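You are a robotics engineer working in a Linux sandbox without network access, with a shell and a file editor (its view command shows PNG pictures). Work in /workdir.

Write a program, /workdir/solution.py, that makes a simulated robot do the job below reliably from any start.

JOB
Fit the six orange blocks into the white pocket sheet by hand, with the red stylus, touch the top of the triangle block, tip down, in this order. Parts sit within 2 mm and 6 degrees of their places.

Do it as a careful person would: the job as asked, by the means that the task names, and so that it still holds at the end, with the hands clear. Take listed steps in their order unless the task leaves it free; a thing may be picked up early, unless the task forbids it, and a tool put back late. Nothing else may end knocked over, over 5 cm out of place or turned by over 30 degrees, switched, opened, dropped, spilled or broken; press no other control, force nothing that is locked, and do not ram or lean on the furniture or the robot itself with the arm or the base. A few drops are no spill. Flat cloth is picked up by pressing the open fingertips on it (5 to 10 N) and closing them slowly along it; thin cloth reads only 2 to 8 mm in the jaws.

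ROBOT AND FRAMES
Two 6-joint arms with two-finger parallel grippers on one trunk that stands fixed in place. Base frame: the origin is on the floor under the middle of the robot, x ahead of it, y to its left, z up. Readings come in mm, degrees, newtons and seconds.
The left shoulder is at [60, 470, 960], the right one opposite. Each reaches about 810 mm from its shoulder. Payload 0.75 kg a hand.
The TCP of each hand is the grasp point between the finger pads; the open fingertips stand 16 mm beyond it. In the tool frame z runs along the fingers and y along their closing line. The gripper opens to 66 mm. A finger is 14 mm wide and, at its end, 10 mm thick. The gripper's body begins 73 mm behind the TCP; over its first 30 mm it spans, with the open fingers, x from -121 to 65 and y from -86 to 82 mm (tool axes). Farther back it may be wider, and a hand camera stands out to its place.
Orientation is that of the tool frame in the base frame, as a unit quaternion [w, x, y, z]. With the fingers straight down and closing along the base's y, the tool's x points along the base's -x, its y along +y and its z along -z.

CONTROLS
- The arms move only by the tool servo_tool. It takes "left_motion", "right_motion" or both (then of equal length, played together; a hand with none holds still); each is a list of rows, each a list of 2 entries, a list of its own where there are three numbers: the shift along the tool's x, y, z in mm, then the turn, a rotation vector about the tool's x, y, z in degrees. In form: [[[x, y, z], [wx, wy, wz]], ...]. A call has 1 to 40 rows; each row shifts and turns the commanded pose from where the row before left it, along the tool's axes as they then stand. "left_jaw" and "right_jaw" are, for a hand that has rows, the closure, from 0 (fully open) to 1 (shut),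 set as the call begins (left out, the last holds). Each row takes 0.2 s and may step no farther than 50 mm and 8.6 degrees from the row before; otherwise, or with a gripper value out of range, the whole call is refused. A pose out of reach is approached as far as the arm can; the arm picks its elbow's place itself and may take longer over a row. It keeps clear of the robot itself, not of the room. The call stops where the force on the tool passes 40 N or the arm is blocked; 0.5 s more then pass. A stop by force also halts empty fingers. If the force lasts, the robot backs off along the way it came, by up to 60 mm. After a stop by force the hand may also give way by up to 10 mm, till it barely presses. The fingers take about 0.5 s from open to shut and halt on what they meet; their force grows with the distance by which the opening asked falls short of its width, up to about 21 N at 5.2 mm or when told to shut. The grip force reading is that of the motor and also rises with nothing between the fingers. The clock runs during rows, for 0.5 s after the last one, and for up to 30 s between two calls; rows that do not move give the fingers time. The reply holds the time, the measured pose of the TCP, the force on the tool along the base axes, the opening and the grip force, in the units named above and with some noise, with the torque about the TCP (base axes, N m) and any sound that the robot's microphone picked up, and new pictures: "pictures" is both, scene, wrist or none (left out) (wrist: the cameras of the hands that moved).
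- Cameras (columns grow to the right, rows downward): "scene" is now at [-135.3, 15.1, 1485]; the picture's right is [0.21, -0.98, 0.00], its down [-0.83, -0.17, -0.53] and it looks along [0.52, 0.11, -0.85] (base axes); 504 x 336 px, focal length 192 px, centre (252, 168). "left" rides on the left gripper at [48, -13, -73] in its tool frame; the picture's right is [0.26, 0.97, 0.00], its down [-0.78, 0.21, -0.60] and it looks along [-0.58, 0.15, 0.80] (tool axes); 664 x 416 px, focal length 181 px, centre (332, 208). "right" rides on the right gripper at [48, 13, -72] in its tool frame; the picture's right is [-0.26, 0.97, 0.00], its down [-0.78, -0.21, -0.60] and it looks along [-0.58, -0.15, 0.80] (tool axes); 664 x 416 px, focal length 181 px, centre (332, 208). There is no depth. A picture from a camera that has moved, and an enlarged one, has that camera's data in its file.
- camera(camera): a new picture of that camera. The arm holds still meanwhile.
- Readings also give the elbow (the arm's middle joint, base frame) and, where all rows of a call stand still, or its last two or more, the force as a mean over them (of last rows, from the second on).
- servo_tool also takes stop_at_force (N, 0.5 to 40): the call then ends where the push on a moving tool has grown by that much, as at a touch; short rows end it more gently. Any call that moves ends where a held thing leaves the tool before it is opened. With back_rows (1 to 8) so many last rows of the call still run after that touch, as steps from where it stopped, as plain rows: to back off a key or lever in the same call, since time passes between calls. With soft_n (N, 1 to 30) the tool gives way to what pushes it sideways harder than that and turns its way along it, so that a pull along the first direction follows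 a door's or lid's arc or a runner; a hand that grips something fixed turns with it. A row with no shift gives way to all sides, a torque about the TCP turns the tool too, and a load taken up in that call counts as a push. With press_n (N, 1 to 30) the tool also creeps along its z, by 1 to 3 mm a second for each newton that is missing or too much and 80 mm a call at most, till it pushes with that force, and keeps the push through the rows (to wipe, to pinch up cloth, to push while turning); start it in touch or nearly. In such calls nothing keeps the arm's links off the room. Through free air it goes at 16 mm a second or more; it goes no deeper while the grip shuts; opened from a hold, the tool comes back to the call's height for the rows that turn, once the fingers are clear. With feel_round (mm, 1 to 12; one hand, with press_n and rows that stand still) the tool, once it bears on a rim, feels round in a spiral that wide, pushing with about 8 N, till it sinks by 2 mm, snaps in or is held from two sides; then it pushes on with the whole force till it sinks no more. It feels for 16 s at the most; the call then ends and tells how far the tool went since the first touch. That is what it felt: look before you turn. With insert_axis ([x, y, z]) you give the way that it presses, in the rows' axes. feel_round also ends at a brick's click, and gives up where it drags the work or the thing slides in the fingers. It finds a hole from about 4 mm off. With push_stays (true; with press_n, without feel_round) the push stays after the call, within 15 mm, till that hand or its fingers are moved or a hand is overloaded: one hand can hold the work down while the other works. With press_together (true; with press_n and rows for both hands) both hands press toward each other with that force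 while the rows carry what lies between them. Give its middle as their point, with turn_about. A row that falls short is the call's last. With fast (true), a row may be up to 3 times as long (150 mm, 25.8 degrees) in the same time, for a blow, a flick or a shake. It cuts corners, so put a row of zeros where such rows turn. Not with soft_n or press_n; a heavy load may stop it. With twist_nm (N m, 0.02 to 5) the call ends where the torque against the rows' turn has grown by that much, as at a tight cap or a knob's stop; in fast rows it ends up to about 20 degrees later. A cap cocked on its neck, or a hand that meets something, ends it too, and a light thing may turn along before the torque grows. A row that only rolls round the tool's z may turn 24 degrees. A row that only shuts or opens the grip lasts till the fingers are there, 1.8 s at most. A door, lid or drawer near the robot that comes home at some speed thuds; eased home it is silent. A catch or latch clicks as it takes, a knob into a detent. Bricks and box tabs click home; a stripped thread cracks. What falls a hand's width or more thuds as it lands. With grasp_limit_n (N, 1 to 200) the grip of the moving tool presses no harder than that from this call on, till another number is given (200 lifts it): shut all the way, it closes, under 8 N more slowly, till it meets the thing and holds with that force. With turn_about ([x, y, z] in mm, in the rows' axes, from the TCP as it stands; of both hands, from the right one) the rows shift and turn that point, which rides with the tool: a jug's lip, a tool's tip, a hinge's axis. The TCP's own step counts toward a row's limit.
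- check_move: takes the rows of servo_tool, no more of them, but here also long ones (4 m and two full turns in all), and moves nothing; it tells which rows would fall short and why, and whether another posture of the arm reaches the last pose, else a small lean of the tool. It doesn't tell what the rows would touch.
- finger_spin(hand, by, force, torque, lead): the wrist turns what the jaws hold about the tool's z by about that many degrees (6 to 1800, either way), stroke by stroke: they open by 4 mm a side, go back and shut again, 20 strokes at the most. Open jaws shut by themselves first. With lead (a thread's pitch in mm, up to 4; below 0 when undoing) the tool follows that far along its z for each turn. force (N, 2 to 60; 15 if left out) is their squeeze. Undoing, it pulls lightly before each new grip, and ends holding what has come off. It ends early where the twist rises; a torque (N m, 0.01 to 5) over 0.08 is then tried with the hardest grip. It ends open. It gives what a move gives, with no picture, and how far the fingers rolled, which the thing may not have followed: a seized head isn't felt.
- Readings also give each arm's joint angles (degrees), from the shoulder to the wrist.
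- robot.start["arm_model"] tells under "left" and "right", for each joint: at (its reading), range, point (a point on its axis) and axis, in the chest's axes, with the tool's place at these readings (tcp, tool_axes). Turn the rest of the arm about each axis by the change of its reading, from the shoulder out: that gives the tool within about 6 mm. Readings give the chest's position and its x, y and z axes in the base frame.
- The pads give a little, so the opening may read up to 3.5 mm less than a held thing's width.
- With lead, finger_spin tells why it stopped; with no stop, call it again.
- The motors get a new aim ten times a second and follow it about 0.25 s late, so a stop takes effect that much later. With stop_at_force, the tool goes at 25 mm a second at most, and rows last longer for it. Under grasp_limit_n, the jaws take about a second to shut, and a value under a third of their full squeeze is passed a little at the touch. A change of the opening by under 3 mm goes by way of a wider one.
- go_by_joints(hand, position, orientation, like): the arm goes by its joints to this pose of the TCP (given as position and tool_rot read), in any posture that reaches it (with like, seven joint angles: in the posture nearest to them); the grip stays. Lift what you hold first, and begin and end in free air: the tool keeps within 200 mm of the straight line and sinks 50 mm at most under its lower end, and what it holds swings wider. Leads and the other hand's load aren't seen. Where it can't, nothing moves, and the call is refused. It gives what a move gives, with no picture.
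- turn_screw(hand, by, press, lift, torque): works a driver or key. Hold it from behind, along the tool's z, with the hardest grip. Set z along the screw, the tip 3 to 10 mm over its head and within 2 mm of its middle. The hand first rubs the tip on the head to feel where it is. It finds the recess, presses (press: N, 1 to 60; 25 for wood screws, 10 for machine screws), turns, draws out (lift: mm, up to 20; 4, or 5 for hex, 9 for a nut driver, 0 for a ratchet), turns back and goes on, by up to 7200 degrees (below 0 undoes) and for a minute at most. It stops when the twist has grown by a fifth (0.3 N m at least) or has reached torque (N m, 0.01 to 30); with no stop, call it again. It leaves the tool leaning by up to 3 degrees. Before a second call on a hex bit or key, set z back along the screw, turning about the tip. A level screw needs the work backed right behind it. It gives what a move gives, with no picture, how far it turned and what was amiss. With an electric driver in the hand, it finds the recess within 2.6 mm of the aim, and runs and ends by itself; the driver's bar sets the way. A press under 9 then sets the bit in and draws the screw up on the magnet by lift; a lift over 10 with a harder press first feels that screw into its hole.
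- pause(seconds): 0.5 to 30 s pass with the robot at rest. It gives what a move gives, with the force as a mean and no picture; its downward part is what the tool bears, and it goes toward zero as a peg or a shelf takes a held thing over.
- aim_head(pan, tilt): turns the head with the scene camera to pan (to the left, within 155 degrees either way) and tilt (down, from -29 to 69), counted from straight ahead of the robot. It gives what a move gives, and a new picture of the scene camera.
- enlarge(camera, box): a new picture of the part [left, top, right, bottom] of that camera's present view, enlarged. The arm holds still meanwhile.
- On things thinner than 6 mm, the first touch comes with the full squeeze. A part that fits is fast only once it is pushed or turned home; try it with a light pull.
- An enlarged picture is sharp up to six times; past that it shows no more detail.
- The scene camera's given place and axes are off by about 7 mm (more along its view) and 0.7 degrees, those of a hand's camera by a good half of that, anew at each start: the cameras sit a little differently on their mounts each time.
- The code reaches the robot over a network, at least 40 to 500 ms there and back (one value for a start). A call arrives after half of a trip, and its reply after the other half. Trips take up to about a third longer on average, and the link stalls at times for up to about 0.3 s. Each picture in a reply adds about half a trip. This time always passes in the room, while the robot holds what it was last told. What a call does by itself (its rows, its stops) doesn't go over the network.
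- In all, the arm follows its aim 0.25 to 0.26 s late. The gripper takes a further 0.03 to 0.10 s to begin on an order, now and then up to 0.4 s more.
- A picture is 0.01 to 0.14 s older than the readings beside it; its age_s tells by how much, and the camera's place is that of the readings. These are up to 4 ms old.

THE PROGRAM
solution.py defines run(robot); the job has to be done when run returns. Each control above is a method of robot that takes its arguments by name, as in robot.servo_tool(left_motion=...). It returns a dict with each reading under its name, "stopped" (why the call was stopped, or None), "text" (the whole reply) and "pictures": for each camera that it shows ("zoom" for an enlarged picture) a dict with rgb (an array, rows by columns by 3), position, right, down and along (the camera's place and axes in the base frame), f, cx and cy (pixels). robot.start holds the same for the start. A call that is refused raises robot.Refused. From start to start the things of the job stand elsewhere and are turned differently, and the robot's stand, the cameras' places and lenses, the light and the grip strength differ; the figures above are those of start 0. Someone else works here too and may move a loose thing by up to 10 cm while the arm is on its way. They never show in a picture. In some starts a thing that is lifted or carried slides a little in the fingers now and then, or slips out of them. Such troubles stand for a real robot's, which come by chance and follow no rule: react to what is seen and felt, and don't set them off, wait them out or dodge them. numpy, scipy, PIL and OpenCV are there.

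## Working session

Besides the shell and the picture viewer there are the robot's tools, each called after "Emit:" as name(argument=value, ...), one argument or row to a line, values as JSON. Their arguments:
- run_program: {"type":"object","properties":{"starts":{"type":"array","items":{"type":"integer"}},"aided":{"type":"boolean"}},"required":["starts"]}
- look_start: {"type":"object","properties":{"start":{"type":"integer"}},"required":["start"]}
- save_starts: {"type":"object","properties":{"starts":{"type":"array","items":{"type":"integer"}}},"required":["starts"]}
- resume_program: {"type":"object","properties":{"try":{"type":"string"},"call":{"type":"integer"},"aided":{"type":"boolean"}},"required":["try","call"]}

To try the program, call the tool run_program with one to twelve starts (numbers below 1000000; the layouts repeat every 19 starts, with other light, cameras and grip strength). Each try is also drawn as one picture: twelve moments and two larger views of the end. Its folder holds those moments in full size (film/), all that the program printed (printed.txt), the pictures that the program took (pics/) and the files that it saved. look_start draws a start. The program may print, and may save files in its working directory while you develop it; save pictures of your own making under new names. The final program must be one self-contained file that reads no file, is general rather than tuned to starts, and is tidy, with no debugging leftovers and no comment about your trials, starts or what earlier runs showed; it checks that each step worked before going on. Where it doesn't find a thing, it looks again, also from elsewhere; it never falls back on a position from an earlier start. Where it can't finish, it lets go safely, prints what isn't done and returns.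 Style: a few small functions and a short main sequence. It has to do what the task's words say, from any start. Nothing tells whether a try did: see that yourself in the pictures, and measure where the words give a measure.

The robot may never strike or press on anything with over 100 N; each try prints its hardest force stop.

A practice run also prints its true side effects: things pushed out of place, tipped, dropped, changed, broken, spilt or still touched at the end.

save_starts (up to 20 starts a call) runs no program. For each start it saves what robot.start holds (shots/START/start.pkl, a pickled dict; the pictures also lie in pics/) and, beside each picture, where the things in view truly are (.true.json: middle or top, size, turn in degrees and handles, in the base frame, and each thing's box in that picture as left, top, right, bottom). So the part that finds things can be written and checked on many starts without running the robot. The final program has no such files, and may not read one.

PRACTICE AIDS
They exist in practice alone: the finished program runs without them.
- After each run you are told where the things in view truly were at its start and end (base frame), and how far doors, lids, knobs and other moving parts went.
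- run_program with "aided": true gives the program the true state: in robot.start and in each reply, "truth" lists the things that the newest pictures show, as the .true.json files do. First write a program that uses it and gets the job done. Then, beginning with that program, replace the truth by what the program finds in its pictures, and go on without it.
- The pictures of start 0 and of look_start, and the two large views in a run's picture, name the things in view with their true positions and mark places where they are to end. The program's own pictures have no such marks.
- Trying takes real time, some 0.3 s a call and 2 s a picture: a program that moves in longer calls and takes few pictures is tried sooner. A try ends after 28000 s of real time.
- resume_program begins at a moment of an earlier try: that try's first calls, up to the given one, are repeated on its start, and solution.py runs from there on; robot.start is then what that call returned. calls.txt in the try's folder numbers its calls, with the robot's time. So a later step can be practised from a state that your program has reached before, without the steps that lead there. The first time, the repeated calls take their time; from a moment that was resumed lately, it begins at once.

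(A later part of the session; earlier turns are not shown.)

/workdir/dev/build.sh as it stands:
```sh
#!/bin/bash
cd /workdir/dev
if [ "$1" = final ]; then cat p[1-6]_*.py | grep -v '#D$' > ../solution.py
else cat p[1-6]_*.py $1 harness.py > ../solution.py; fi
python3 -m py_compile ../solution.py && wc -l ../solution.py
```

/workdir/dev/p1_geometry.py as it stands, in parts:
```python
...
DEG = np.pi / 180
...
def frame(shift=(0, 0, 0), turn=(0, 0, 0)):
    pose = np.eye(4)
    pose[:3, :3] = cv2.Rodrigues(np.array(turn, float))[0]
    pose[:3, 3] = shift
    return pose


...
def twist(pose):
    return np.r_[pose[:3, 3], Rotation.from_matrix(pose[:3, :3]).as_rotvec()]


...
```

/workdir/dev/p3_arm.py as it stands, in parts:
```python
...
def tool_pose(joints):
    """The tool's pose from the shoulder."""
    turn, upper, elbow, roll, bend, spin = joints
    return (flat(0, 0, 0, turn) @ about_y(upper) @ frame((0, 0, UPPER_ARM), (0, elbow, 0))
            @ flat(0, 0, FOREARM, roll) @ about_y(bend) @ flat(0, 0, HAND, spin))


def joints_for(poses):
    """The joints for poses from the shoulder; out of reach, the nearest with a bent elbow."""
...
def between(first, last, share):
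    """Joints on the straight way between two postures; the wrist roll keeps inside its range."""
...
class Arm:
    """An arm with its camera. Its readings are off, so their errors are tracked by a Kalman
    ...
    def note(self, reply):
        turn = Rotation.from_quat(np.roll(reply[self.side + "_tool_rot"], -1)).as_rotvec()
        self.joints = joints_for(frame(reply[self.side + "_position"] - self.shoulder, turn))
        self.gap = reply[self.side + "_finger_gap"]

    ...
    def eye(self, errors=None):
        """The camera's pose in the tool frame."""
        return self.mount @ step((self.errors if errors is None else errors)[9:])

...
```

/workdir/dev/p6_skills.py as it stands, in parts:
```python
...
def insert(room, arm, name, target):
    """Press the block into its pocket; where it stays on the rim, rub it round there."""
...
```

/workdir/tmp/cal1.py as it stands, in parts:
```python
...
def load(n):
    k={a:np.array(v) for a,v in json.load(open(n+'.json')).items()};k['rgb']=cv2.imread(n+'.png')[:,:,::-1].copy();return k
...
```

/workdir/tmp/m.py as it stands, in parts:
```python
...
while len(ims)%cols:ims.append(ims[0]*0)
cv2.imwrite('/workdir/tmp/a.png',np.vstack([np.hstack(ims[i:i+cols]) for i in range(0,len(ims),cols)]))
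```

```bash
cd /workdir; cat > tmp/j1.py <<'E'
import sys,pickle,glob
sys.path.insert(0,'/workdir');from solution import *
def track(run,side):
    start,calls=pickle.load(open(glob.glob('/workdir/runs/%s*'%run)[0]+'/calls.pkl','rb'))
    sh=np.add(start["chest position"], start["arm_model"][side]["point"][1])
    def pose(r): return frame(r[side+'_position']-sh,Rotation.from_quat(np.roll(r[side+'_tool_rot'],-1)).as_rotvec())
    C=pose(start);out=[]
    for i,(n,k,r) in enumerate(calls):
        if n=='servo_tool' and side+'_motion' in k:
            cs=[]
            for a,b in k[side+'_motion']: C=C@frame(a,np.array(b)*DEG);cs.append(joints_for(C)/DEG)
            out.append((i+1,np.array(cs),joints_for(pose(r))/DEG,np.array(r[side+'_wrist_force']),r['time_s']))
    return out
if __name__=='__main__':
  o=track(sys.argv[1],sys.argv[2]);np.set_printoptions(formatter={'float':lambda v:'%6.2f'%v})
  for (i0,c0,q0,f0,t0),(i,c,q,f,t) in zip(o,o[1:]):
    print('%3d %2d'%(i,len(c)),'q',np.round(q[1:3]).astype(int),'dc',(c[-1]-c0[-1]).clip(-99,99),'dq',(q-q0).clip(-99,99),'c-q',c[-1]-q)
E
python3 tmp/j1.py 008 left
```

```text
 10  4 q [ -9 105] dc [  1.80   1.62  -1.49   1.40   1.34   1.81] dq [  2.07   0.63  -0.33   0.87   1.29   2.09] c-q [ -0.62   0.87  -1.18   1.24   0.48  -0.72]
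 11  4 q [-11 107] dc [ -3.00  -3.00   3.01  -3.01  -2.99  -3.01] dq [ -2.80  -2.14   2.02  -2.37  -2.52  -3.09] c-q [ -0.82   0.01  -0.19   0.60   0.01  -0.65]
 12  4 q [ -9 105] dc [  3.00   3.00  -3.01   3.01   2.99   3.01] dq [  2.36   2.39  -1.98   2.59   2.45   2.39] c-q [ -0.18   0.62  -1.22   1.02   0.55  -0.03]
 13  4 q [-11 107] dc [ -3.00  -3.00   3.01  -3.01  -2.99  -3.01] dq [ -2.21  -2.31   1.92  -2.83  -2.58  -2.10] c-q [ -0.96  -0.07  -0.13   0.84   0.14  -0.94]
 14  4 q [ -9 105] dc [  3.00   3.00  -3.01   3.01   2.99   3.01] dq [  2.49   2.21  -2.13   2.71   2.66   2.62] c-q [ -0.45   0.72  -1.02   1.13   0.47  -0.54]
 15  4 q [ -9 105] dc [ -0.00   0.00   0.00   0.00   0.00  -0.00] dq [  0.11   0.08  -0.07   0.00  -0.01   0.22] c-q [ -0.56   0.64  -0.95   1.13   0.48  -0.77]
 16 10 q [20 96] dc [-38.35  28.36  -8.54  -0.24 -35.94  -2.71] dq [-38.72  28.23  -8.67   0.59 -35.25  -3.29] c-q [ -0.19   0.77  -0.82   0.30  -0.21  -0.19]
 19  4 q [23 97] dc [ -3.22   3.30   1.57  12.13  -1.26 -29.70] dq [ -3.21   3.66   0.49  12.34  -1.45 -29.78] c-q [ -0.20   0.41   0.27   0.10  -0.02  -0.11]
 22 10 q [ -8 106] dc [ 39.19 -31.97   7.67  -9.63  35.87  33.95] dq [ 39.37 -31.58   9.07 -10.52  35.41  34.00] c-q [ -0.38   0.01  -1.13   0.98   0.43  -0.16]
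 42  4 q [ -9 105] dc [ -0.00   0.00  -0.00   0.00   0.00  -0.00] dq [  0.24  -0.21  -0.53   0.10   0.27   0.59] c-q [ -0.62   0.23  -0.59   0.88   0.17  -0.75]
 43 20 q [72 26] dc [-58.68  80.32 -77.78   2.06  -9.34 -13.69] dq [-59.07  81.00 -79.45   3.18  -8.05 -14.08] c-q [ -0.24  -0.46   1.08  -0.24  -1.12  -0.36]
 46  3 q [72 31] dc [ -0.58  -0.91   5.53  -0.83  -5.94  -0.91] dq [ -0.43  -0.11   5.30  -0.62  -6.37  -0.98] c-q [ -0.38  -1.26   1.30  -0.45  -0.69  -0.29]
 47  1 q [72 31] dc [ -0.25  -0.87   0.20  -0.16   0.43   0.21] dq [ -0.24  -0.13   0.09  -0.16   0.49  -0.01] c-q [ -0.40  -2.01   1.42  -0.44  -0.74  -0.07]
 48  1 q [71 32] dc [  0.20  -0.75  -0.01   0.19  -0.37   0.02] dq [ -0.05  -0.75   0.11   0.19  -0.21  -0.09] c-q [ -0.14  -2.00   1.30  -0.44  -0.91   0.04]
 50  4 q [72 31] dc [  0.35   2.24  -0.64  -0.11  -1.56  -0.28] dq [  0.03   0.60  -0.53  -0.09  -1.70  -0.07] c-q [  0.17  -0.36   1.19  -0.45  -0.78  -0.17]
 51  2 q [73 31] dc [ -0.27   0.90   0.66   0.11   0.49   0.16] dq [  0.01   0.82   0.42  -0.04   0.42   0.04] c-q [ -0.11  -0.28   1.43  -0.31  -0.71  -0.05]
 52  4 q [73 31] dc [ -0.00   0.00  -0.00  -0.00   0.00  -0.00] dq [  0.00   0.05  -0.05   0.05   0.32   0.00] c-q [ -0.11  -0.33   1.49  -0.36  -1.03  -0.05]
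 54  2 q [71 31] dc [  0.06  -3.17  -1.95  -0.05   3.82   0.41] dq [ -0.02  -1.84  -0.67  -0.00   2.84  -0.20] c-q [ -0.03  -1.67   0.20  -0.41  -0.05   0.56]
 55 11 q [45 80] dc [ 35.47 -26.03  49.61 -11.27 -19.97  66.55] dq [ 35.41 -26.38  48.85 -11.86 -19.59  66.93] c-q [  0.03  -1.32   0.96   0.18  -0.43   0.18]
 58  3 q [46 81] dc [  0.18   2.50   1.67   1.04  -4.82  -0.01] dq [  0.08   0.92   1.81   0.48  -4.57   0.50] c-q [  0.14   0.25   0.81   0.73  -0.68  -0.33]
 59  1 q [46 82] dc [ -0.28   0.63   0.27   0.48  -0.43  -0.50] dq [  0.07   0.58   0.27   0.73  -0.43  -0.10] c-q [ -0.21   0.29   0.81   0.48  -0.68  -0.73]
 60  1 q [46 82] dc [ -0.21  -0.21  -0.46  -0.38   0.21  -0.38] dq [ -0.03   0.01   0.13  -0.36  -0.32  -0.51] c-q [ -0.39   0.07   0.22   0.47  -0.16  -0.60]
 61  1 q [46 82] dc [ -0.18  -0.05  -0.51   0.37   0.32   0.49] dq [ -0.17  -0.01   0.04   0.20   0.05   0.02] c-q [ -0.40   0.03  -0.33   0.64   0.11  -0.12]
 64  1 q [46 82] dc [  0.73   0.07  -0.14  -0.75  -0.57   0.27] dq [  0.06  -0.00  -0.13  -0.57  -0.45   0.29] c-q [  0.27   0.10  -0.33   0.46  -0.01  -0.14]
 65  1 q [46 82] dc [ -0.23  -0.45   0.99   0.37   0.45  -0.09] dq [  0.04   0.04   0.20   0.30   0.53   0.08] c-q [  0.01  -0.39   0.45   0.53  -0.10  -0.30]
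 66  1 q [46 82] dc [ -0.10  -0.13  -0.16  -0.36  -0.45  -0.19] dq [ -0.01  -0.01   0.08  -0.15  -0.04   0.00] c-q [ -0.08  -0.51   0.21   0.33  -0.51  -0.50]
 67  1 q [46 82] dc [  0.03  -0.12  -0.38   0.29  -0.19  -0.01] dq [ -0.04  -0.01  -0.06   0.23  -0.22  -0.34] c-q [ -0.01  -0.61  -0.11   0.39  -0.48  -0.16]
 70  1 q [46 82] dc [ -0.36   0.45  -0.64   0.64   0.25  -0.81] dq [  0.04  -0.06  -0.26   0.02  -0.03   0.17] c-q [ -0.41  -0.09  -0.49   1.01  -0.19  -1.15]
 71  1 q [46 82] dc [ -0.17  -0.43   0.99   0.33  -0.26  -0.40] dq [ -0.34   0.02   0.04   0.70  -0.11  -0.95] c-q [ -0.24  -0.54   0.46   0.64  -0.34  -0.60]
 72  1 q [46 82] dc [  0.53  -0.14   0.40  -0.38  -0.03   0.56] dq [  0.02   0.01   0.80  -0.22  -0.42   0.04] c-q [  0.28  -0.70   0.07   0.48   0.05  -0.08]
 73  1 q [46 82] dc [  0.14  -0.15  -0.99  -0.16   0.39   0.53] dq [  0.08  -0.08  -0.75  -0.09   0.86   0.08] c-q [  0.34  -0.77  -0.17   0.42  -0.42   0.37]
 76  6 q [47 82] dc [  0.22   2.24   0.92  -0.67  -1.91   1.04] dq [  0.28   0.61   0.26  -0.62  -1.57   0.94] c-q [  0.28   0.85   0.49   0.37  -0.77   0.47]
 77  5 q [46 83] dc [ -0.55   0.50   1.02   0.60  -1.22  -2.51] dq [ -0.28  -0.23   0.83   0.35  -1.44  -1.10] c-q [  0.01   1.59   0.68   0.62  -0.54  -0.94]
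 78  4 q [48 82] dc [ -0.16   1.04  -1.42  -0.61   0.97   1.51] dq [  0.21   1.04  -1.05  -0.61   0.99   0.51] c-q [ -0.36   1.58   0.30   0.62  -0.57   0.06]
 79  4 q [48 82] dc [  0.00  -0.00   0.00  -0.00  -0.00   0.00] dq [  0.06   0.21   0.00  -0.08  -0.32   0.05] c-q [ -0.43   1.38   0.30   0.70  -0.25   0.01]
 80  3 q [46 81] dc [  0.23  -4.00  -1.17   0.60   3.97  -1.33] dq [ -0.09  -1.71  -0.33   0.44   3.66  -0.53] c-q [ -0.10  -0.91  -0.54   0.86   0.06  -0.79]
 81  1 q [45 81] dc [ -0.10  -1.07  -0.22   0.17   1.28  -0.26] dq [  0.08  -1.16  -0.04   0.21   1.04  -0.30] c-q [ -0.28  -0.82  -0.73   0.82   0.30  -0.75]
 82 16 q [ -9 106] dc [ 24.22 -53.60  24.55   8.42  33.95 -50.36] dq [ 24.63 -54.31  24.46   8.13  33.99 -49.82] c-q [ -0.69  -0.11  -0.64   1.11   0.26  -1.30]
 89  4 q [-10 106] dc [ -0.00   0.00  -0.00   0.00   0.00  -0.00] dq [  0.12  -0.14  -0.29  -0.01   0.20  -0.09] c-q [ -0.81   0.02  -0.35   1.13   0.07  -1.21]
 90 18 q [71 29] dc [-50.25  81.05 -77.56   3.70  -9.06 -21.01] dq [-50.94  80.60 -77.04   4.72  -9.01 -21.68] c-q [ -0.11   0.47  -0.87   0.10   0.02  -0.53]
 93  3 q [72 31] dc [ -0.30   0.93   3.97  -1.20  -4.82   0.23] dq [ -0.05   1.42   2.00  -0.80  -4.13  -0.17] c-q [ -0.36  -0.02   1.10  -0.30  -0.67  -0.13]
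 94  1 q [72 31] dc [ -0.32  -0.73   0.52  -0.39  -0.40   0.25] dq [ -0.42   0.02   0.68  -0.42  -0.42   0.00] c-q [ -0.26  -0.77   0.94  -0.27  -0.64   0.12]
 95  1 q [72 31] dc [  0.54  -0.73  -0.94   0.24   0.25   0.17] dq [  0.01  -0.14   0.05   0.17  -0.35  -0.05] c-q [  0.26  -1.36  -0.05  -0.20  -0.04   0.34]
 97  1 q [72 31] dc [  0.01   0.23  -1.23   0.18   1.28  -0.34] dq [  0.15  -0.15  -0.24   0.00   0.95  -0.03] c-q [  0.12  -0.98  -1.04  -0.02   0.29   0.03]
 98  1 q [72 30] dc [ -0.47   0.21  -0.89   0.04   0.24  -0.00] dq [  0.00  -0.08  -1.44   0.20   0.56   0.09] c-q [ -0.35  -0.69  -0.49  -0.18  -0.03  -0.06]
 99  1 q [72 29] dc [ -0.16   0.26   0.99  -0.27  -0.44  -0.18] dq [ -0.24   0.05  -0.25   0.07  -0.02  -0.36] c-q [ -0.26  -0.47   0.75  -0.52  -0.45   0.12]
100  5 q [73 30] dc [  0.49   1.32   1.24  -0.20  -1.98   0.40] dq [ -0.00   0.85   0.83  -0.39  -1.69   0.15] c-q [  0.23  -0.01   1.16  -0.33  -0.75   0.37]
101  1 q [73 32] dc [  0.07   0.46   0.42   0.38  -0.30  -0.26] dq [  0.02   0.26   1.39   0.22  -0.85  -0.17] c-q [  0.28   0.19   0.19  -0.17  -0.20   0.28]
102  1 q [73 31] dc [  0.01   0.17  -0.96  -0.21   0.52   0.26] dq [  0.01   0.19  -0.40  -0.01   0.21   0.03] c-q [  0.29   0.18  -0.38  -0.37   0.11   0.51]
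103  1 q [74 29] dc [ -0.01  -0.37  -0.55   0.02   0.33   0.14] dq [ -0.03   0.23  -1.85  -0.12   1.30   0.16] c-q [  0.31  -0.42   0.93  -0.24  -0.86   0.49]
```

```bash
cd /workdir/dev; cat > x1.py <<'E'
def run(robot):
    arm = Arm(robot, "left")
    cmd = [arm.joints.copy()]
    def go(cs):
        poses = [tool_pose(j) for j in [cmd[0], *cs]]
        rows = [[s[:3].tolist(), (s[3:] / DEG).tolist()] for s in (twist(inv(a) @ b) for a, b in zip(poses, poses[1:]))]
        r = robot.servo_tool(left_motion=rows); arm.note(r); cmd[0] = np.array(cs[-1]); return r
    for q in ([-30, 40, 82, 0, 58, 0], [-58, 66, 32, 0, 74, 0]):
        q = np.array(q) * DEG
        go([between(cmd[0], q, s) for s in np.linspace(0, 1, 21)[1:]])
        for _ in range(3): go([cmd[0]] * 4)
        for j in (1, 2, 4):
            size = 0.2 if j < 4 else 0.1
            for d in [1] * 9 + [-1] * 18 + [1] * 9:
                go([cmd[0] + np.eye(6)[j] * d * size * DEG])
    go([between(cmd[0], np.array([-30, 20, 82, 0, 78, 0]) * DEG, s) for s in np.linspace(0, 1, 21)[1:]])
E
./build.sh x1.py
```

```text
1123 ../solution.py
```

Emit:
run_program(
  starts=[0],
)

```text
start 0: the program ran to its end; ended at 236 s after 225 calls; force stops 0; side effects: none; picture: runs/009_start0/film.png
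truly, at the start (base frame, mm): square block middle [512.0, -98.0, 759.0], turned -34.0 degrees; triangle block middle [382.0, -107.0, 763.0], turned -105.0 degrees; semicircle block middle [393.0, 22.0, 763.0], turned -85.0 degrees; pentagon block middle [463.0, 13.0, 763.0], turned -102.0 degrees; diamond block middle [384.0, -42.0, 763.0], turned -13.0 degrees; trapezoid block middle [466.0, -209.0, 759.0], turned 134.0 degrees; red stylus middle [547.0, 34.0, 808.0], turned -83.0 degrees; pocket sheet middle [455.0, 195.0, 756.0], turned -90.0 degrees; carrying handle middle [619.0, 165.0, 789.0], turned to -0.0 degrees (shut 0.0, open 90.0); stylus stand middle [547.0, 34.0, 772.0], turned -83.0 degrees; block tray middle [418.0, -46.0, 754.0], turned -97.0 degrees; left latch lever middle [621.0, 325.0, 822.0], turned to -0.0 degrees (shut 0.0, open 110.0); left latch loop middle [621.0, 325.0, 809.0], turned to 0.0 degrees (shut 0.0, open 170.0); right latch lever middle [621.0, 5.0, 822.0], turned to -0.0 degrees (shut 0.0, open 110.0); right latch loop middle [621.0, 5.0, 809.0], turned to 0.0 degrees (shut 0.0, open 170.0); power switch middle [623.0, -73.0, 805.0], turned to 12.0 degrees (shut -12.0, open 12.0)
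truly, at the end (base frame, mm): square block middle [512.0, -98.0, 759.0], turned -34.0 degrees; triangle block middle [382.0, -107.0, 763.0], turned -105.0 degrees; semicircle block middle [416.0, 2.0, 763.0], turned -89.0 degrees; pentagon block middle [463.0, 13.0, 763.0], turned -102.0 degrees; diamond block middle [384.0, -42.0, 763.0], turned -13.0 degrees; trapezoid block middle [466.0, -209.0, 759.0], turned 134.0 degrees; red stylus middle [547.0, 34.0, 808.0], turned -83.0 degrees; pocket sheet middle [455.0, 195.0, 756.0], turned -90.0 degrees; left latch lever middle [621.0, 325.0, 822.0], turned to -0.0 degrees (shut 0.0, open 110.0); left latch loop middle [621.0, 325.0, 809.0], turned to 0.0 degrees (shut 0.0, open 170.0); carrying handle middle [619.0, 165.0, 789.0], turned to -0.0 degrees (shut 0.0, open 90.0); block tray middle [418.0, -46.0, 754.0], turned -97.0 degrees; stylus stand middle [547.0, 34.0, 772.0], turned -83.0 degrees; right latch lever middle [621.0, 5.0, 822.0], turned to -0.0 degrees (shut 0.0, open 110.0); right latch loop middle [621.0, 5.0, 809.0], turned to 0.0 degrees (shut 0.0, open 170.0); power switch middle [623.0, -73.0, 805.0], turned to 12.0 degrees (shut -12.0, open 12.0)
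truly, parts that move: carrying handle turns from 0 (shut) to 90 (open) degrees: -0 at the start, -0 to -0 on the way, -0 at the end; left latch lever turns from 0 (shut) to 110 (open) degrees: -0 at the start, -0 to -0 on the way, -0 at the end; left latch loop turns from 0 (shut) to 170 (open) degrees: 0 at the start, 0 to 0 on the way, 0 at the end; right latch lever turns from 0 (shut) to 110 (open) degrees: -0 at the start, -0 to -0 on the way, -0 at the end; right latch loop turns from 0 (shut) to 170 (open) degrees: 0 at the start, 0 to 0 on the way, 0 at the end; power switch turns from -12 (shut) to 12 (open) degrees: 12 at the start, 12 to 12 on the way, 12 at the end; emergency stop button slides from 0 (shut) to 4 (open) mm: -0 at the start, -0 to -0 on the way, -0 at the end; stop button rim turns from 0 (shut) to 50 (open) degrees: -0 at the start, -0 to -0 on the way, -0 at the end
real time 245 s, calls 225, pictures 0
```

```bash
cd /workdir; cat > tmp/j2.py <<'E'
import sys;sys.path.insert(0,'tmp')
from j1 import *
o=track('009','left');start,calls=pickle.load(open('runs/009_start0/calls.pkl','rb'))
Q=np.array([calls[x[0]-1][2]['left_joint angles'] for x in o])[:,[0,1,3,4,5,6]]
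C=np.array([x[1][-1] for x in o]);P=np.array([x[2] for x in o])
im=np.full((700,1400,3),255,np.uint8)
for p in range(2):
  b=p*112
  for m,j in enumerate((1,2,4)):
    sl=slice(b+3+36*m,b+4+36*(m+1));c=C[sl,j]-C[sl,j][0];q=Q[sl,j]-Q[sl,j][0]
    print('post',p,'J',j,'c-q0 %.2f'%(C[sl,j][0]-P[sl,j][0]),' '.join('%.1f'%v for v in q))
    print('    others range',np.ptp(Q[sl],axis=0))
print(Q[:4],Q[112:116])
print(calls[5][2]['text'])
E
python3 tmp/j2.py
```

```text
post 0 J 1 c-q0 0.07 0.0 0.1 0.3 0.3 0.7 0.7 1.0 1.3 1.3 1.4 1.4 1.4 1.4 1.4 1.4 1.4 1.4 1.4 1.0 1.0 0.6 0.4 0.4 0.0 -0.2 -0.2 -0.5 -0.8 -0.8 -0.8 -0.8 -0.9 -0.9 -0.8 -0.8 -0.7 -0.3
    others range [0.3 2.3 0.7 0.3 0.8 0.6]
post 0 J 2 c-q0 -0.09 0.0 0.0 0.0 0.0 0.3 0.7 0.7 1.1 1.2 1.6 1.6 1.6 1.1 1.0 1.0 0.7 0.4 0.3 -0.3 -0.3 -0.5 -0.6 -1.0 -1.4 -1.6 -1.7 -1.7 -1.7 -1.8 -1.7 -1.7 -1.5 -1.4 -0.9 -0.9 -0.9 -0.6
    others range [0.1 0.4 3.4 0.4 0.8 0.1]
post 0 J 4 c-q0 0.03 0.0 0.0 0.0 0.2 0.2 0.2 0.3 0.8 0.8 0.8 0.8 0.8 0.8 0.8 0.8 0.8 0.8 0.3 0.3 0.2 0.1 -0.2 -0.2 -0.3 -0.4 -0.4 -0.4 -0.7 -0.7 -0.7 -0.7 -0.7 -0.6 -0.6 -0.6 0.0 0.0
    others range [0.  0.1 0.3 0.4 1.5 0.3]
post 1 J 1 c-q0 -0.29 0.0 0.0 0.3 0.5 0.7 1.0 1.1 1.3 1.4 1.6 1.7 1.7 1.7 1.7 1.8 1.7 1.7 1.7 1.7 1.6 1.1 1.0 0.9 0.9 0.8 0.8 0.8 -0.1 -0.1 -0.1 -0.2 -0.2 -0.2 -0.2 -0.2 -0.2 0.1
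    others range [0.1 2.  1.2 0.3 1.3 0. ]
post 1 J 2 c-q0 1.05 0.0 0.2 1.0 1.1 1.1 1.5 1.2 2.1 2.0 2.0 1.8 0.9 1.4 1.0 1.0 0.7 -0.1 0.3 0.2 -0.2 -0.7 -1.2 -1.2 -1.2 -1.2 -1.3 -1.7 -2.9 -2.9 -2.1 -1.2 -1.2 -1.1 -0.9 -0.2 0.0 -0.1
    others range [0.1 0.8 5.  0.3 1.6 0. ]
post 1 J 4 c-q0 -0.75 0.0 0.0 0.0 0.0 0.5 0.4 0.4 0.6 0.6 0.6 0.6 1.3 1.3 1.0 1.0 1.0 -0.1 -0.1 0.1 0.3 0.1 0.1 -0.4 -0.4 -0.3 -0.6 -0.6 -0.6 -0.6 -0.6 -0.8 -0.8 -0.3 -0.4 -0.6 0.0 0.0
    others range [0.1 0.1 0.9 0.2 2.1 0. ]
[[30.4 28.6 92.6  0.2 58.6  0.4]
 [30.4 28.6 92.6  0.2 58.6  0.3]
 [30.4 28.7 92.6  0.2 58.6  0.3]
 [30.4 28.7 92.6  0.2 58.6  0.3]] [[57.9 54.8 43.  -0.3 74.5  0.1]
 [57.9 55.1 42.6 -0.4 74.7  0.1]
 [57.9 55.1 42.5 -0.4 74.7  0.1]
 [57.9 55.1 42.5 -0.4 74.7  0.1]]
time_s: 11.5
left_position: [451.1, 240.2, 836.5]
left_tool_rot: [0.001, 0.258, 0.966, -0.002]
left_wrist_force: [-1.6, 0.2, 0.5]
left_torque: [0.03, 0.04, 0.0]
left_finger_gap: 66.1
left_grip_force: 0.1
left_joint angles: [30.4, 29.0, 0.0, 92.6, 0.2, 58.2, 0.3]
left_elbow: [228.7, 372.9, 1192.5]
right_position: [276.9, -82.2, 1063.1]
right_tool_rot: [-0.005, -0.003, 1.0, -0.01]
right_wrist_force: [0.5, 0.2, 0.7]
right_torque: [0.01, 0.0, 0.01]
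right_finger_gap: 66.0
right_grip_force: 0.1
right_joint angles: [60.8, 18.3, 0.0, 64.6, 0.0, 98.3, 60.4]
right_elbow: [136.4, -339.0, 1226.4]
left joints allow a turn about the tool's z of: [170.0, -170.0]
chest position: [0.1, 0.1, 960.0]
chest axes: [[1.0, 0.0, 0.0], [0.0, 1.0, 0.0], [0.0, 0.0, 1.0]]
head pan, tilt: [11.9, 58.0]
```

```bash
cd /workdir; cat > tmp/j2.py <<'E'
import sys;sys.path.insert(0,'tmp')
from j1 import *
o=track('009','left');start,calls=pickle.load(open('runs/009_start0/calls.pkl','rb'))
R=[calls[x[0]-1][2] for x in o]
Q=np.array([r['left_joint angles'] for r in R])[:,[0,1,3,4,5,6]]*[-1,1,1,1,1,1]+[0,11.25,-11.25,0,0,0]
C=np.array([x[1][-1] for x in o]);P=np.array([x[2] for x in o])
def jac(q):
    T=tool_pose(q);J=[]
    for u in np.eye(6):
        T2=tool_pose(q+1e-5*u);J.append(np.r_[(T2-T)[:3,3]/1000,twist(T2@inv(T))[3:]]*1e5)
    return np.array(J)
TAU=np.array([jac(p*DEG)@np.r_[r['left_wrist_force'],r['left_torque']] for p,r in zip(P,R)])
im=np.full((900,1400,3),255,np.uint8)
for p in range(2):
  for m,j in enumerate((1,2,4)):
    sl=slice(p*112+3,p*112+112);y0=75+150*(3*p+m)
    e=(C-Q)[sl,j];t=-TAU[sl,j];k=np.polyfit(e,t,1);print(p,j,k,np.corrcoef(e,t)[0,1])
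    for v,col in ((C[sl,j]-C[sl,j].mean(),(0,0,0)),(Q[sl,j]-C[sl,j].mean(),(0,0,255)),(P[sl,j]-C[sl,j].mean(),(0,200,255)),(Q[sl,j]+(t-k[1])/k[0]-C[sl,j].mean(),(255,0,0))):
        cv2.polylines(im,[np.int32(np.c_[10+np.arange(len(v))*12.5,y0-v*28])],False,col,1,cv2.LINE_AA)
    cv2.putText(im,'p%d j%d'%(p,j),(5,y0-50),0,.5,(0,0,0))
cv2.imwrite('tmp/a.png',im)
E
python3 tmp/j2.py
```

```text
0 1 [0.39 0.11] 0.4324673726377841
0 2 [ 1.4  -0.37] 0.4356642494341956
0 4 [0.54 0.1 ] 0.33806272046907865
1 1 [0.2  0.03] 0.16758810500826107
1 2 [-0.17 -0.01] -0.06217495371108077
1 4 [1.18 0.83] 0.4819589626428056
```

View /workdir/tmp/a.png

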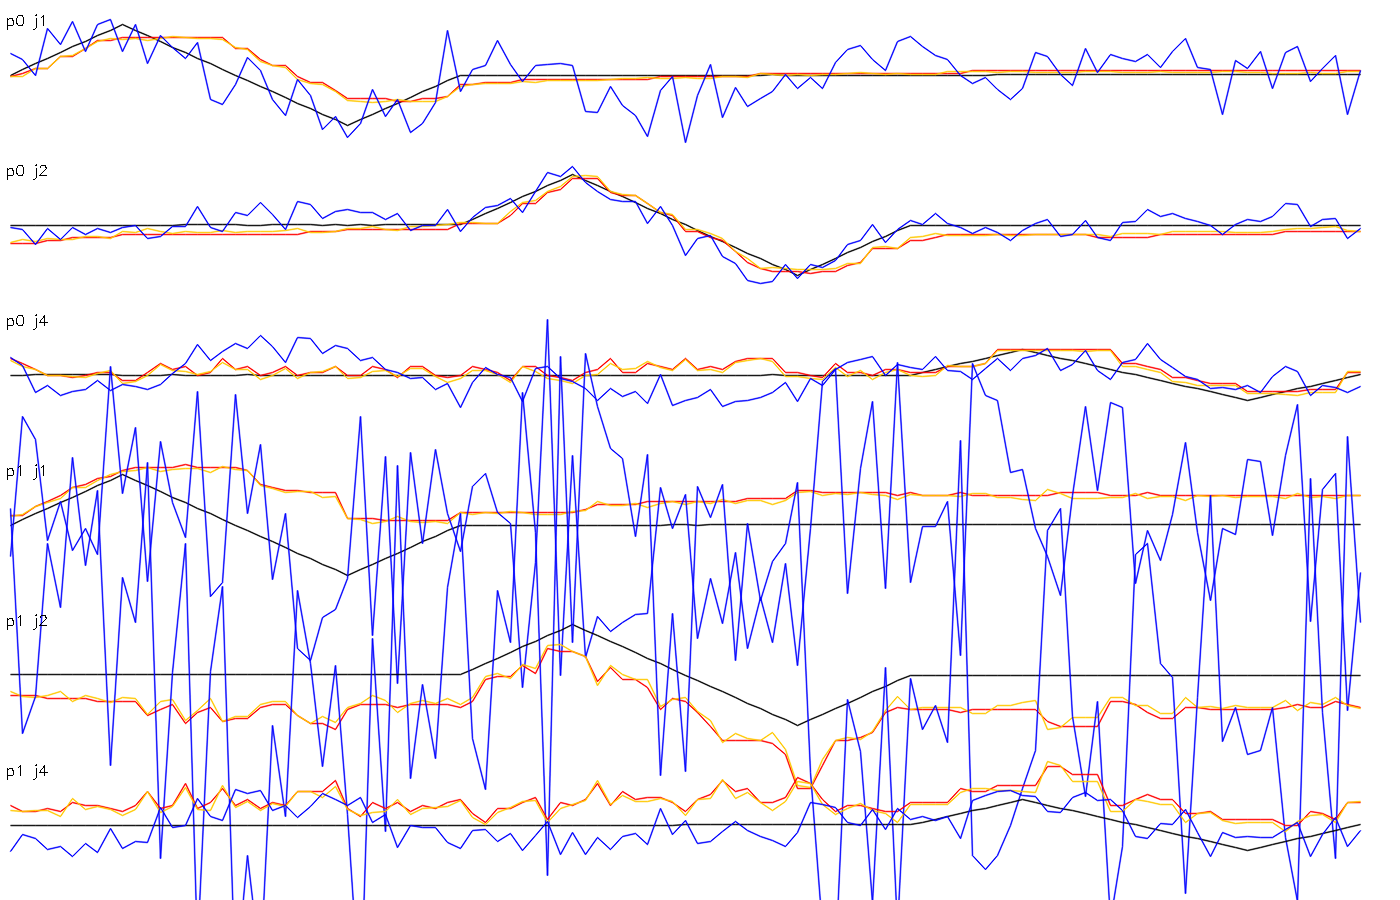

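```bash
cd /workdir/dev; cat > x1.py <<'E'
def run(robot):
    arm = Arm(robot, "left")
    cmd = [arm.joints.copy()]
    def go(cs):
        poses = [tool_pose(j) for j in [cmd[0], *cs]]
        rows = [[s[:3].tolist(), (s[3:] / DEG).tolist()] for s in (twist(inv(a) @ b) for a, b in zip(poses, poses[1:]))]
        r = robot.servo_tool(left_motion=rows); arm.note(r); cmd[0] = np.array(cs[-1]); return r
    q = np.array([-58, 64, 32, 0, 76, 0]) * DEG
    go([between(cmd[0], q, s) for s in np.linspace(0, 1, 21)[1:]])
    Z = [[0, 0, 0], [0, 0, 0]]
    def X(d): return [[0, d, 0], [0, 0, 0]]
    def W(d): return [[0, 0, 0], [0, 0, d]]
    tests = dict(zero=lambda s: ([Z], {}), tiny=lambda s: ([X(.01 * s)], {}), small=lambda s: ([X(.3 * s)], {}), one=lambda s: ([X(1.5 * s)], {}),
                 spin=lambda s: ([W(.2 * s)], {}),
                 one_zeros=lambda s: ([X(1.5 * s), Z, Z, Z], {}), one_tiny=lambda s: ([X(1.5 * s)] + [X(.01 * s)] * 3, {}),
                 many=lambda s: ([X(.15 * s)] * 10, {}), force=lambda s: ([X(1.5 * s)], dict(stop_at_force=30)), soft=lambda s: ([X(1.5 * s)], dict(soft_n=20)))
    for name, f in tests.items():
        out = []
        for k in range(12):
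            rows, opt = f(1 if k % 2 else -1)
            r = robot.servo_tool(left_motion=rows, **opt)
            out.append(np.r_[r["left_position"], np.array(r["left_joint angles"])[[0, 1, 3, 4, 5, 6]]])
        out = np.array(out)
        print(name, "rms step", np.diff(out[1:], axis=0).std(0), "J6", out[:, 7])
    go([between(cmd[0], np.array([-30, 20, 82, 0, 78, 0]) * DEG, s) for s in np.linspace(0, 1, 21)[1:]])
E
./build.sh x1.py
```

```text
1132 ../solution.py
```

Emit:
run_program(
  starts=[0],
)

```text
start 0: the program ran to its end; ended at 163 s after 122 calls; force stops 0; side effects: none; picture: runs/010_start0/film.png
truly, at the start (base frame, mm): square block middle [512.0, -98.0, 759.0], turned -34.0 degrees; triangle block middle [382.0, -107.0, 763.0], turned -105.0 degrees; semicircle block middle [393.0, 22.0, 763.0], turned -85.0 degrees; pentagon block middle [463.0, 13.0, 763.0], turned -102.0 degrees; diamond block middle [384.0, -42.0, 763.0], turned -13.0 degrees; trapezoid block middle [466.0, -209.0, 759.0], turned 134.0 degrees; red stylus middle [547.0, 34.0, 808.0], turned -83.0 degrees; pocket sheet middle [455.0, 195.0, 756.0], turned -90.0 degrees; carrying handle middle [619.0, 165.0, 789.0], turned to -0.0 degrees (shut 0.0, open 90.0); stylus stand middle [547.0, 34.0, 772.0], turned -83.0 degrees; block tray middle [418.0, -46.0, 754.0], turned -97.0 degrees; left latch lever middle [621.0, 325.0, 822.0], turned to -0.0 degrees (shut 0.0, open 110.0); left latch loop middle [621.0, 325.0, 809.0], turned to 0.0 degrees (shut 0.0, open 170.0); right latch lever middle [621.0, 5.0, 822.0], turned to -0.0 degrees (shut 0.0, open 110.0); right latch loop middle [621.0, 5.0, 809.0], turned to 0.0 degrees (shut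 0.0, open 170.0); power switch middle [623.0, -73.0, 805.0], turned to 12.0 degrees (shut -12.0, open 12.0)
truly, at the end (base frame, mm): square block middle [512.0, -98.0, 759.0], turned -34.0 degrees; triangle block middle [382.0, -107.0, 763.0], turned -105.0 degrees; semicircle block middle [393.0, 22.0, 763.0], turned -85.0 degrees; pentagon block middle [463.0, 13.0, 763.0], turned -102.0 degrees; diamond block middle [384.0, -42.0, 763.0], turned -13.0 degrees; trapezoid block middle [466.0, -209.0, 759.0], turned 134.0 degrees; red stylus middle [547.0, 34.0, 808.0], turned -83.0 degrees; pocket sheet middle [455.0, 195.0, 756.0], turned -90.0 degrees; left latch lever middle [621.0, 325.0, 822.0], turned to -0.0 degrees (shut 0.0, open 110.0); left latch loop middle [621.0, 325.0, 809.0], turned to 0.0 degrees (shut 0.0, open 170.0); carrying handle middle [619.0, 165.0, 789.0], turned to -0.0 degrees (shut 0.0, open 90.0); block tray middle [418.0, -46.0, 754.0], turned -97.0 degrees; stylus stand middle [547.0, 34.0, 772.0], turned -83.0 degrees; right latch lever middle [621.0, 5.0, 822.0], turned to -0.0 degrees (shut 0.0, open 110.0); right latch loop middle [621.0, 5.0, 809.0], turned to 0.0 degrees (shut 0.0, open 170.0); power switch middle [623.0, -73.0, 805.0], turned to 12.0 degrees (shut -12.0, open 12.0)
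truly, parts that move: carrying handle turns from 0 (shut) to 90 (open) degrees: -0 at the start, -0 to -0 on the way, -0 at the end; left latch lever turns from 0 (shut) to 110 (open) degrees: -0 at the start, -0 to -0 on the way, -0 at the end; left latch loop turns from 0 (shut) to 170 (open) degrees: 0 at the start, 0 to 0 on the way, 0 at the end; right latch lever turns from 0 (shut) to 110 (open) degrees: -0 at the start, -0 to -0 on the way, -0 at the end; right latch loop turns from 0 (shut) to 170 (open) degrees: 0 at the start, 0 to 0 on the way, 0 at the end; power switch turns from -12 (shut) to 12 (open) degrees: 12 at the start, 12 to 12 on the way, 12 at the end; stop button rim turns from 0 (shut) to 50 (open) degrees: -0 at the start, -0 to -0 on the way, -0 at the end; emergency stop button slides from 0 (shut) to 4 (open) mm: -0 at the start, -0 to -0 on the way, -0 at the end
zero rms step [0.04 0.09 0.07 0.   0.03 0.04 0.   0.   0.  ] J6 [76.7 76.7 76.7 76.7 76.7 76.7 76.7 76.7 76.7 76.7 76.7 76.7]
tiny rms step [0.03 0.07 0.07 0.03 0.03 0.03 0.   0.   0.03] J6 [76.7 76.7 76.7 76.7 76.7 76.7 76.7 76.7 76.7 76.7 76.7 76.7]
small rms step [0.25 0.31 0.64 0.   0.   0.16 0.   0.09 0.  ] J6 [76.8 76.6 76.7 76.7 76.5 76.5 76.7 76.7 76.7 76.7 76.7 76.7]
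one rms step [0.12 0.17 0.14 0.03 0.   0.03 0.   0.1  0.  ] J6 [76.7 76.7 76.7 76.7 76.9 76.9 76.7 76.7 76.7 76.8 76.7 76.8]
spin rms step [0.07 0.08 0.05 0.   0.   0.03 0.   0.03 0.03] J6 [76.5 76.5 76.5 76.5 76.5 76.5 76.5 76.5 76.5 76.6 76.6 76.6]
one_zeros rms step [0.12 0.2  0.21 0.   0.   0.08 0.   0.08 0.  ] J6 [76.8 76.9 76.7 76.7 76.6 76.6 76.5 76.5 76.6 76.5 76.5 76.5]
one_tiny rms step [0.07 0.08 0.04 0.   0.   0.05 0.   0.03 0.  ] J6 [76.6 76.7 76.7 76.7 76.7 76.7 76.7 76.8 76.8 76.8 76.8 76.8]
many rms step [0.16 0.17 0.17 0.   0.   0.05 0.   0.09 0.  ] J6 [76.7 76.7 76.7 76.7 76.8 76.7 76.7 76.6 76.7 76.6 76.8 76.8]
force rms step [0.12 0.18 0.17 0.   0.   0.05 0.   0.1  0.  ] J6 [76.8 76.8 76.8 76.6 76.8 76.8 76.8 76.8 76.8 76.7 76.6 76.6]
soft rms step [0.03 0.05 0.03 0.   0.   0.   0.   0.   0.  ] J6 [76.6 76.6 76.6 76.6 76.6 76.6 76.6 76.6 76.6 76.6 76.6 76.6]
real time 177 s, calls 122, pictures 0
```

```bash
cd /workdir/dev; cat > x1.py <<'E'
def run(robot):
    arm = Arm(robot, "left")
    cmd = [arm.joints.copy()]
    def go(cs, **opt):
        poses = [tool_pose(j) for j in [cmd[0], *cs]]
        rows = [[s[:3].tolist(), (s[3:] / DEG).tolist()] for s in (twist(inv(a) @ b) for a, b in zip(poses, poses[1:]))]
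        r = robot.servo_tool(left_motion=rows, **opt); arm.note(r); cmd[0] = np.array(cs[-1]); return r
    q = np.array([-58, 64, 32, 0, 76, 0]) * DEG
    go([between(cmd[0], q, s) for s in np.linspace(0, 1, 21)[1:]])
    U = np.eye(6) * DEG
    tests = dict(plain=(4, lambda c: ([c], {})), spin=(5, lambda c: ([c], {})), roll=(3, lambda c: ([c], {})),
                 excursion=(4, lambda c: ([c + 3 * U[5], c], {})), zeros=(4, lambda c: ([c] * 4, {})),
                 soft=(4, lambda c: ([c], dict(soft_n=25))), about=(4, lambda c: ([c], dict(turn_about=[0, 0, 0]))))
    for name, (j, f) in tests.items():
        out = []
        go([cmd[0] - .8 * U[j]] * 2)
        for k in range(16):
            rows, opt = f(cmd[0] + .1 * U[j])
            r = go(rows, **opt)
            out.append(np.array(r["left_joint angles"])[[0, 1, 3, 4, 5, 6]])
        go([cmd[0] - .8 * U[j]] * 2)
        out = np.array(out)
        print(name, "j", out[:, j] - out[0, j], "\n    J4", out[:, 2] - out[0, 2])
    go([between(cmd[0], np.array([-30, 20, 82, 0, 78, 0]) * DEG, s) for s in np.linspace(0, 1, 21)[1:]])
E
./build.sh x1.py
```

```text
1131 ../solution.py
```

Emit:
run_program(
  starts=[0],
)

```text
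start 0: the program ran to its end; ended at 148 s after 128 calls; force stops 0; side effects: none; picture: runs/011_start0/film.png
truly, at the start (base frame, mm): square block middle [512.0, -98.0, 759.0], turned -34.0 degrees; triangle block middle [382.0, -107.0, 763.0], turned -105.0 degrees; semicircle block middle [393.0, 22.0, 763.0], turned -85.0 degrees; pentagon block middle [463.0, 13.0, 763.0], turned -102.0 degrees; diamond block middle [384.0, -42.0, 763.0], turned -13.0 degrees; trapezoid block middle [466.0, -209.0, 759.0], turned 134.0 degrees; red stylus middle [547.0, 34.0, 808.0], turned -83.0 degrees; pocket sheet middle [455.0, 195.0, 756.0], turned -90.0 degrees; carrying handle middle [619.0, 165.0, 789.0], turned to -0.0 degrees (shut 0.0, open 90.0); stylus stand middle [547.0, 34.0, 772.0], turned -83.0 degrees; block tray middle [418.0, -46.0, 754.0], turned -97.0 degrees; left latch lever middle [621.0, 325.0, 822.0], turned to -0.0 degrees (shut 0.0, open 110.0); left latch loop middle [621.0, 325.0, 809.0], turned to 0.0 degrees (shut 0.0, open 170.0); right latch lever middle [621.0, 5.0, 822.0], turned to -0.0 degrees (shut 0.0, open 110.0); right latch loop middle [621.0, 5.0, 809.0], turned to 0.0 degrees (shut 0.0, open 170.0); power switch middle [623.0, -73.0, 805.0], turned to 12.0 degrees (shut -12.0, open 12.0)
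truly, at the end (base frame, mm): square block middle [512.0, -98.0, 759.0], turned -34.0 degrees; triangle block middle [382.0, -107.0, 763.0], turned -105.0 degrees; semicircle block middle [393.0, 22.0, 763.0], turned -85.0 degrees; pentagon block middle [463.0, 13.0, 763.0], turned -102.0 degrees; diamond block middle [384.0, -42.0, 763.0], turned -13.0 degrees; trapezoid block middle [466.0, -209.0, 759.0], turned 134.0 degrees; red stylus middle [547.0, 34.0, 808.0], turned -83.0 degrees; pocket sheet middle [455.0, 195.0, 756.0], turned -90.0 degrees; left latch lever middle [621.0, 325.0, 822.0], turned to -0.0 degrees (shut 0.0, open 110.0); left latch loop middle [621.0, 325.0, 809.0], turned to 0.0 degrees (shut 0.0, open 170.0); carrying handle middle [619.0, 165.0, 789.0], turned to -0.0 degrees (shut 0.0, open 90.0); block tray middle [418.0, -46.0, 754.0], turned -97.0 degrees; stylus stand middle [547.0, 34.0, 772.0], turned -83.0 degrees; right latch lever middle [621.0, 5.0, 822.0], turned to -0.0 degrees (shut 0.0, open 110.0); right latch loop middle [621.0, 5.0, 809.0], turned to 0.0 degrees (shut 0.0, open 170.0); power switch middle [623.0, -73.0, 805.0], turned to 12.0 degrees (shut -12.0, open 12.0)
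truly, parts that move: carrying handle turns from 0 (shut) to 90 (open) degrees: -0 at the start, -0 to -0 on the way, -0 at the end; left latch lever turns from 0 (shut) to 110 (open) degrees: -0 at the start, -0 to -0 on the way, -0 at the end; left latch loop turns from 0 (shut) to 170 (open) degrees: 0 at the start, 0 to 0 on the way, 0 at the end; right latch lever turns from 0 (shut) to 110 (open) degrees: -0 at the start, -0 to -0 on the way, -0 at the end; right latch loop turns from 0 (shut) to 170 (open) degrees: 0 at the start, 0 to 0 on the way, 0 at the end; power switch turns from -12 (shut) to 12 (open) degrees: 12 at the start, 12 to 12 on the way, 12 at the end; stop button rim turns from 0 (shut) to 50 (open) degrees: -0 at the start, -0 to -0 on the way, -0 at the end; emergency stop button slides from 0 (shut) to 4 (open) mm: -0 at the start, -0 to -0 on the way, -0 at the end
plain j [0.  0.  1.  1.1 1.1 1.  0.8 0.7 1.1 1.1 1.1 1.  1.9 1.9 1.9 1.6] 
    J4 [ 0.   0.  -0.7 -0.7 -0.8 -0.8 -0.5 -0.5 -0.5 -0.4 -0.4 -0.2 -0.4 -0.5 -0.5 -0.3]
spin j [ 0.   0.   0.   0.   0.   0.  -0.2 -0.2 -0.2 -0.2 -0.4 -0.4 -0.6 -0.6 -0.6 -0.6] 
    J4 [0.  0.  0.  0.1 0.1 0.1 0.1 0.1 0.1 0.1 0.1 0.1 0.1 0.  0.  0. ]
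roll j [ 0.   0.   0.   0.   0.  -0.3 -0.3 -0.3 -0.3 -0.3 -0.3 -0.7 -0.7 -1.1 -1.1 -1.1] 
    J4 [ 0.   0.  -0.1 -0.1 -0.1 -0.1 -0.1 -0.1 -0.1 -0.1 -0.1  0.6  0.8  0.8  0.8  0.8]
excursion j [ 0.  -0.2  0.1 -0.4  0.6  0.4  0.7  0.2  0.6  1.   0.6  0.7  0.8  1.1  1.   1.3] 
    J4 [ 0.   0.1 -0.1  0.5 -0.1 -0.4 -0.4  0.1  0.1  0.   0.2  0.1  0.1 -0.1  0.  -0.2]
zeros j [ 0.   0.1 -0.1 -0.1 -0.5 -0.5  0.8  0.6  0.6  0.2  0.2  0.4  1.   1.   1.   1.5] 
    J4 [ 0.  -0.1 -0.1  0.   0.5  0.5 -0.5 -0.5 -0.4  0.2  0.2  0.5  0.1  0.1  0.  -0.4]
soft j [ 0.  -0.1 -0.1 -0.4  0.3  0.3  0.6  0.4  0.4  0.4  1.2  1.2  0.9  1.3  1.3  1.3] 
    J4 [ 0.   0.   0.   0.3  0.2  0.2  0.   0.1  0.1  0.1 -0.1 -0.1 -0.1 -0.1 -0.1 -0.2]
about j [0.  0.  0.  0.  0.  1.2 0.9 0.9 0.7 1.3 1.3 1.2 1.1 1.9 1.9 1.6] 
    J4 [ 0.   0.   0.   0.   0.  -0.9 -0.8 -0.8 -0.6 -0.6 -0.7 -0.6 -0.6 -0.8 -0.9 -0.8]
real time 152 s, calls 128, pictures 0
```

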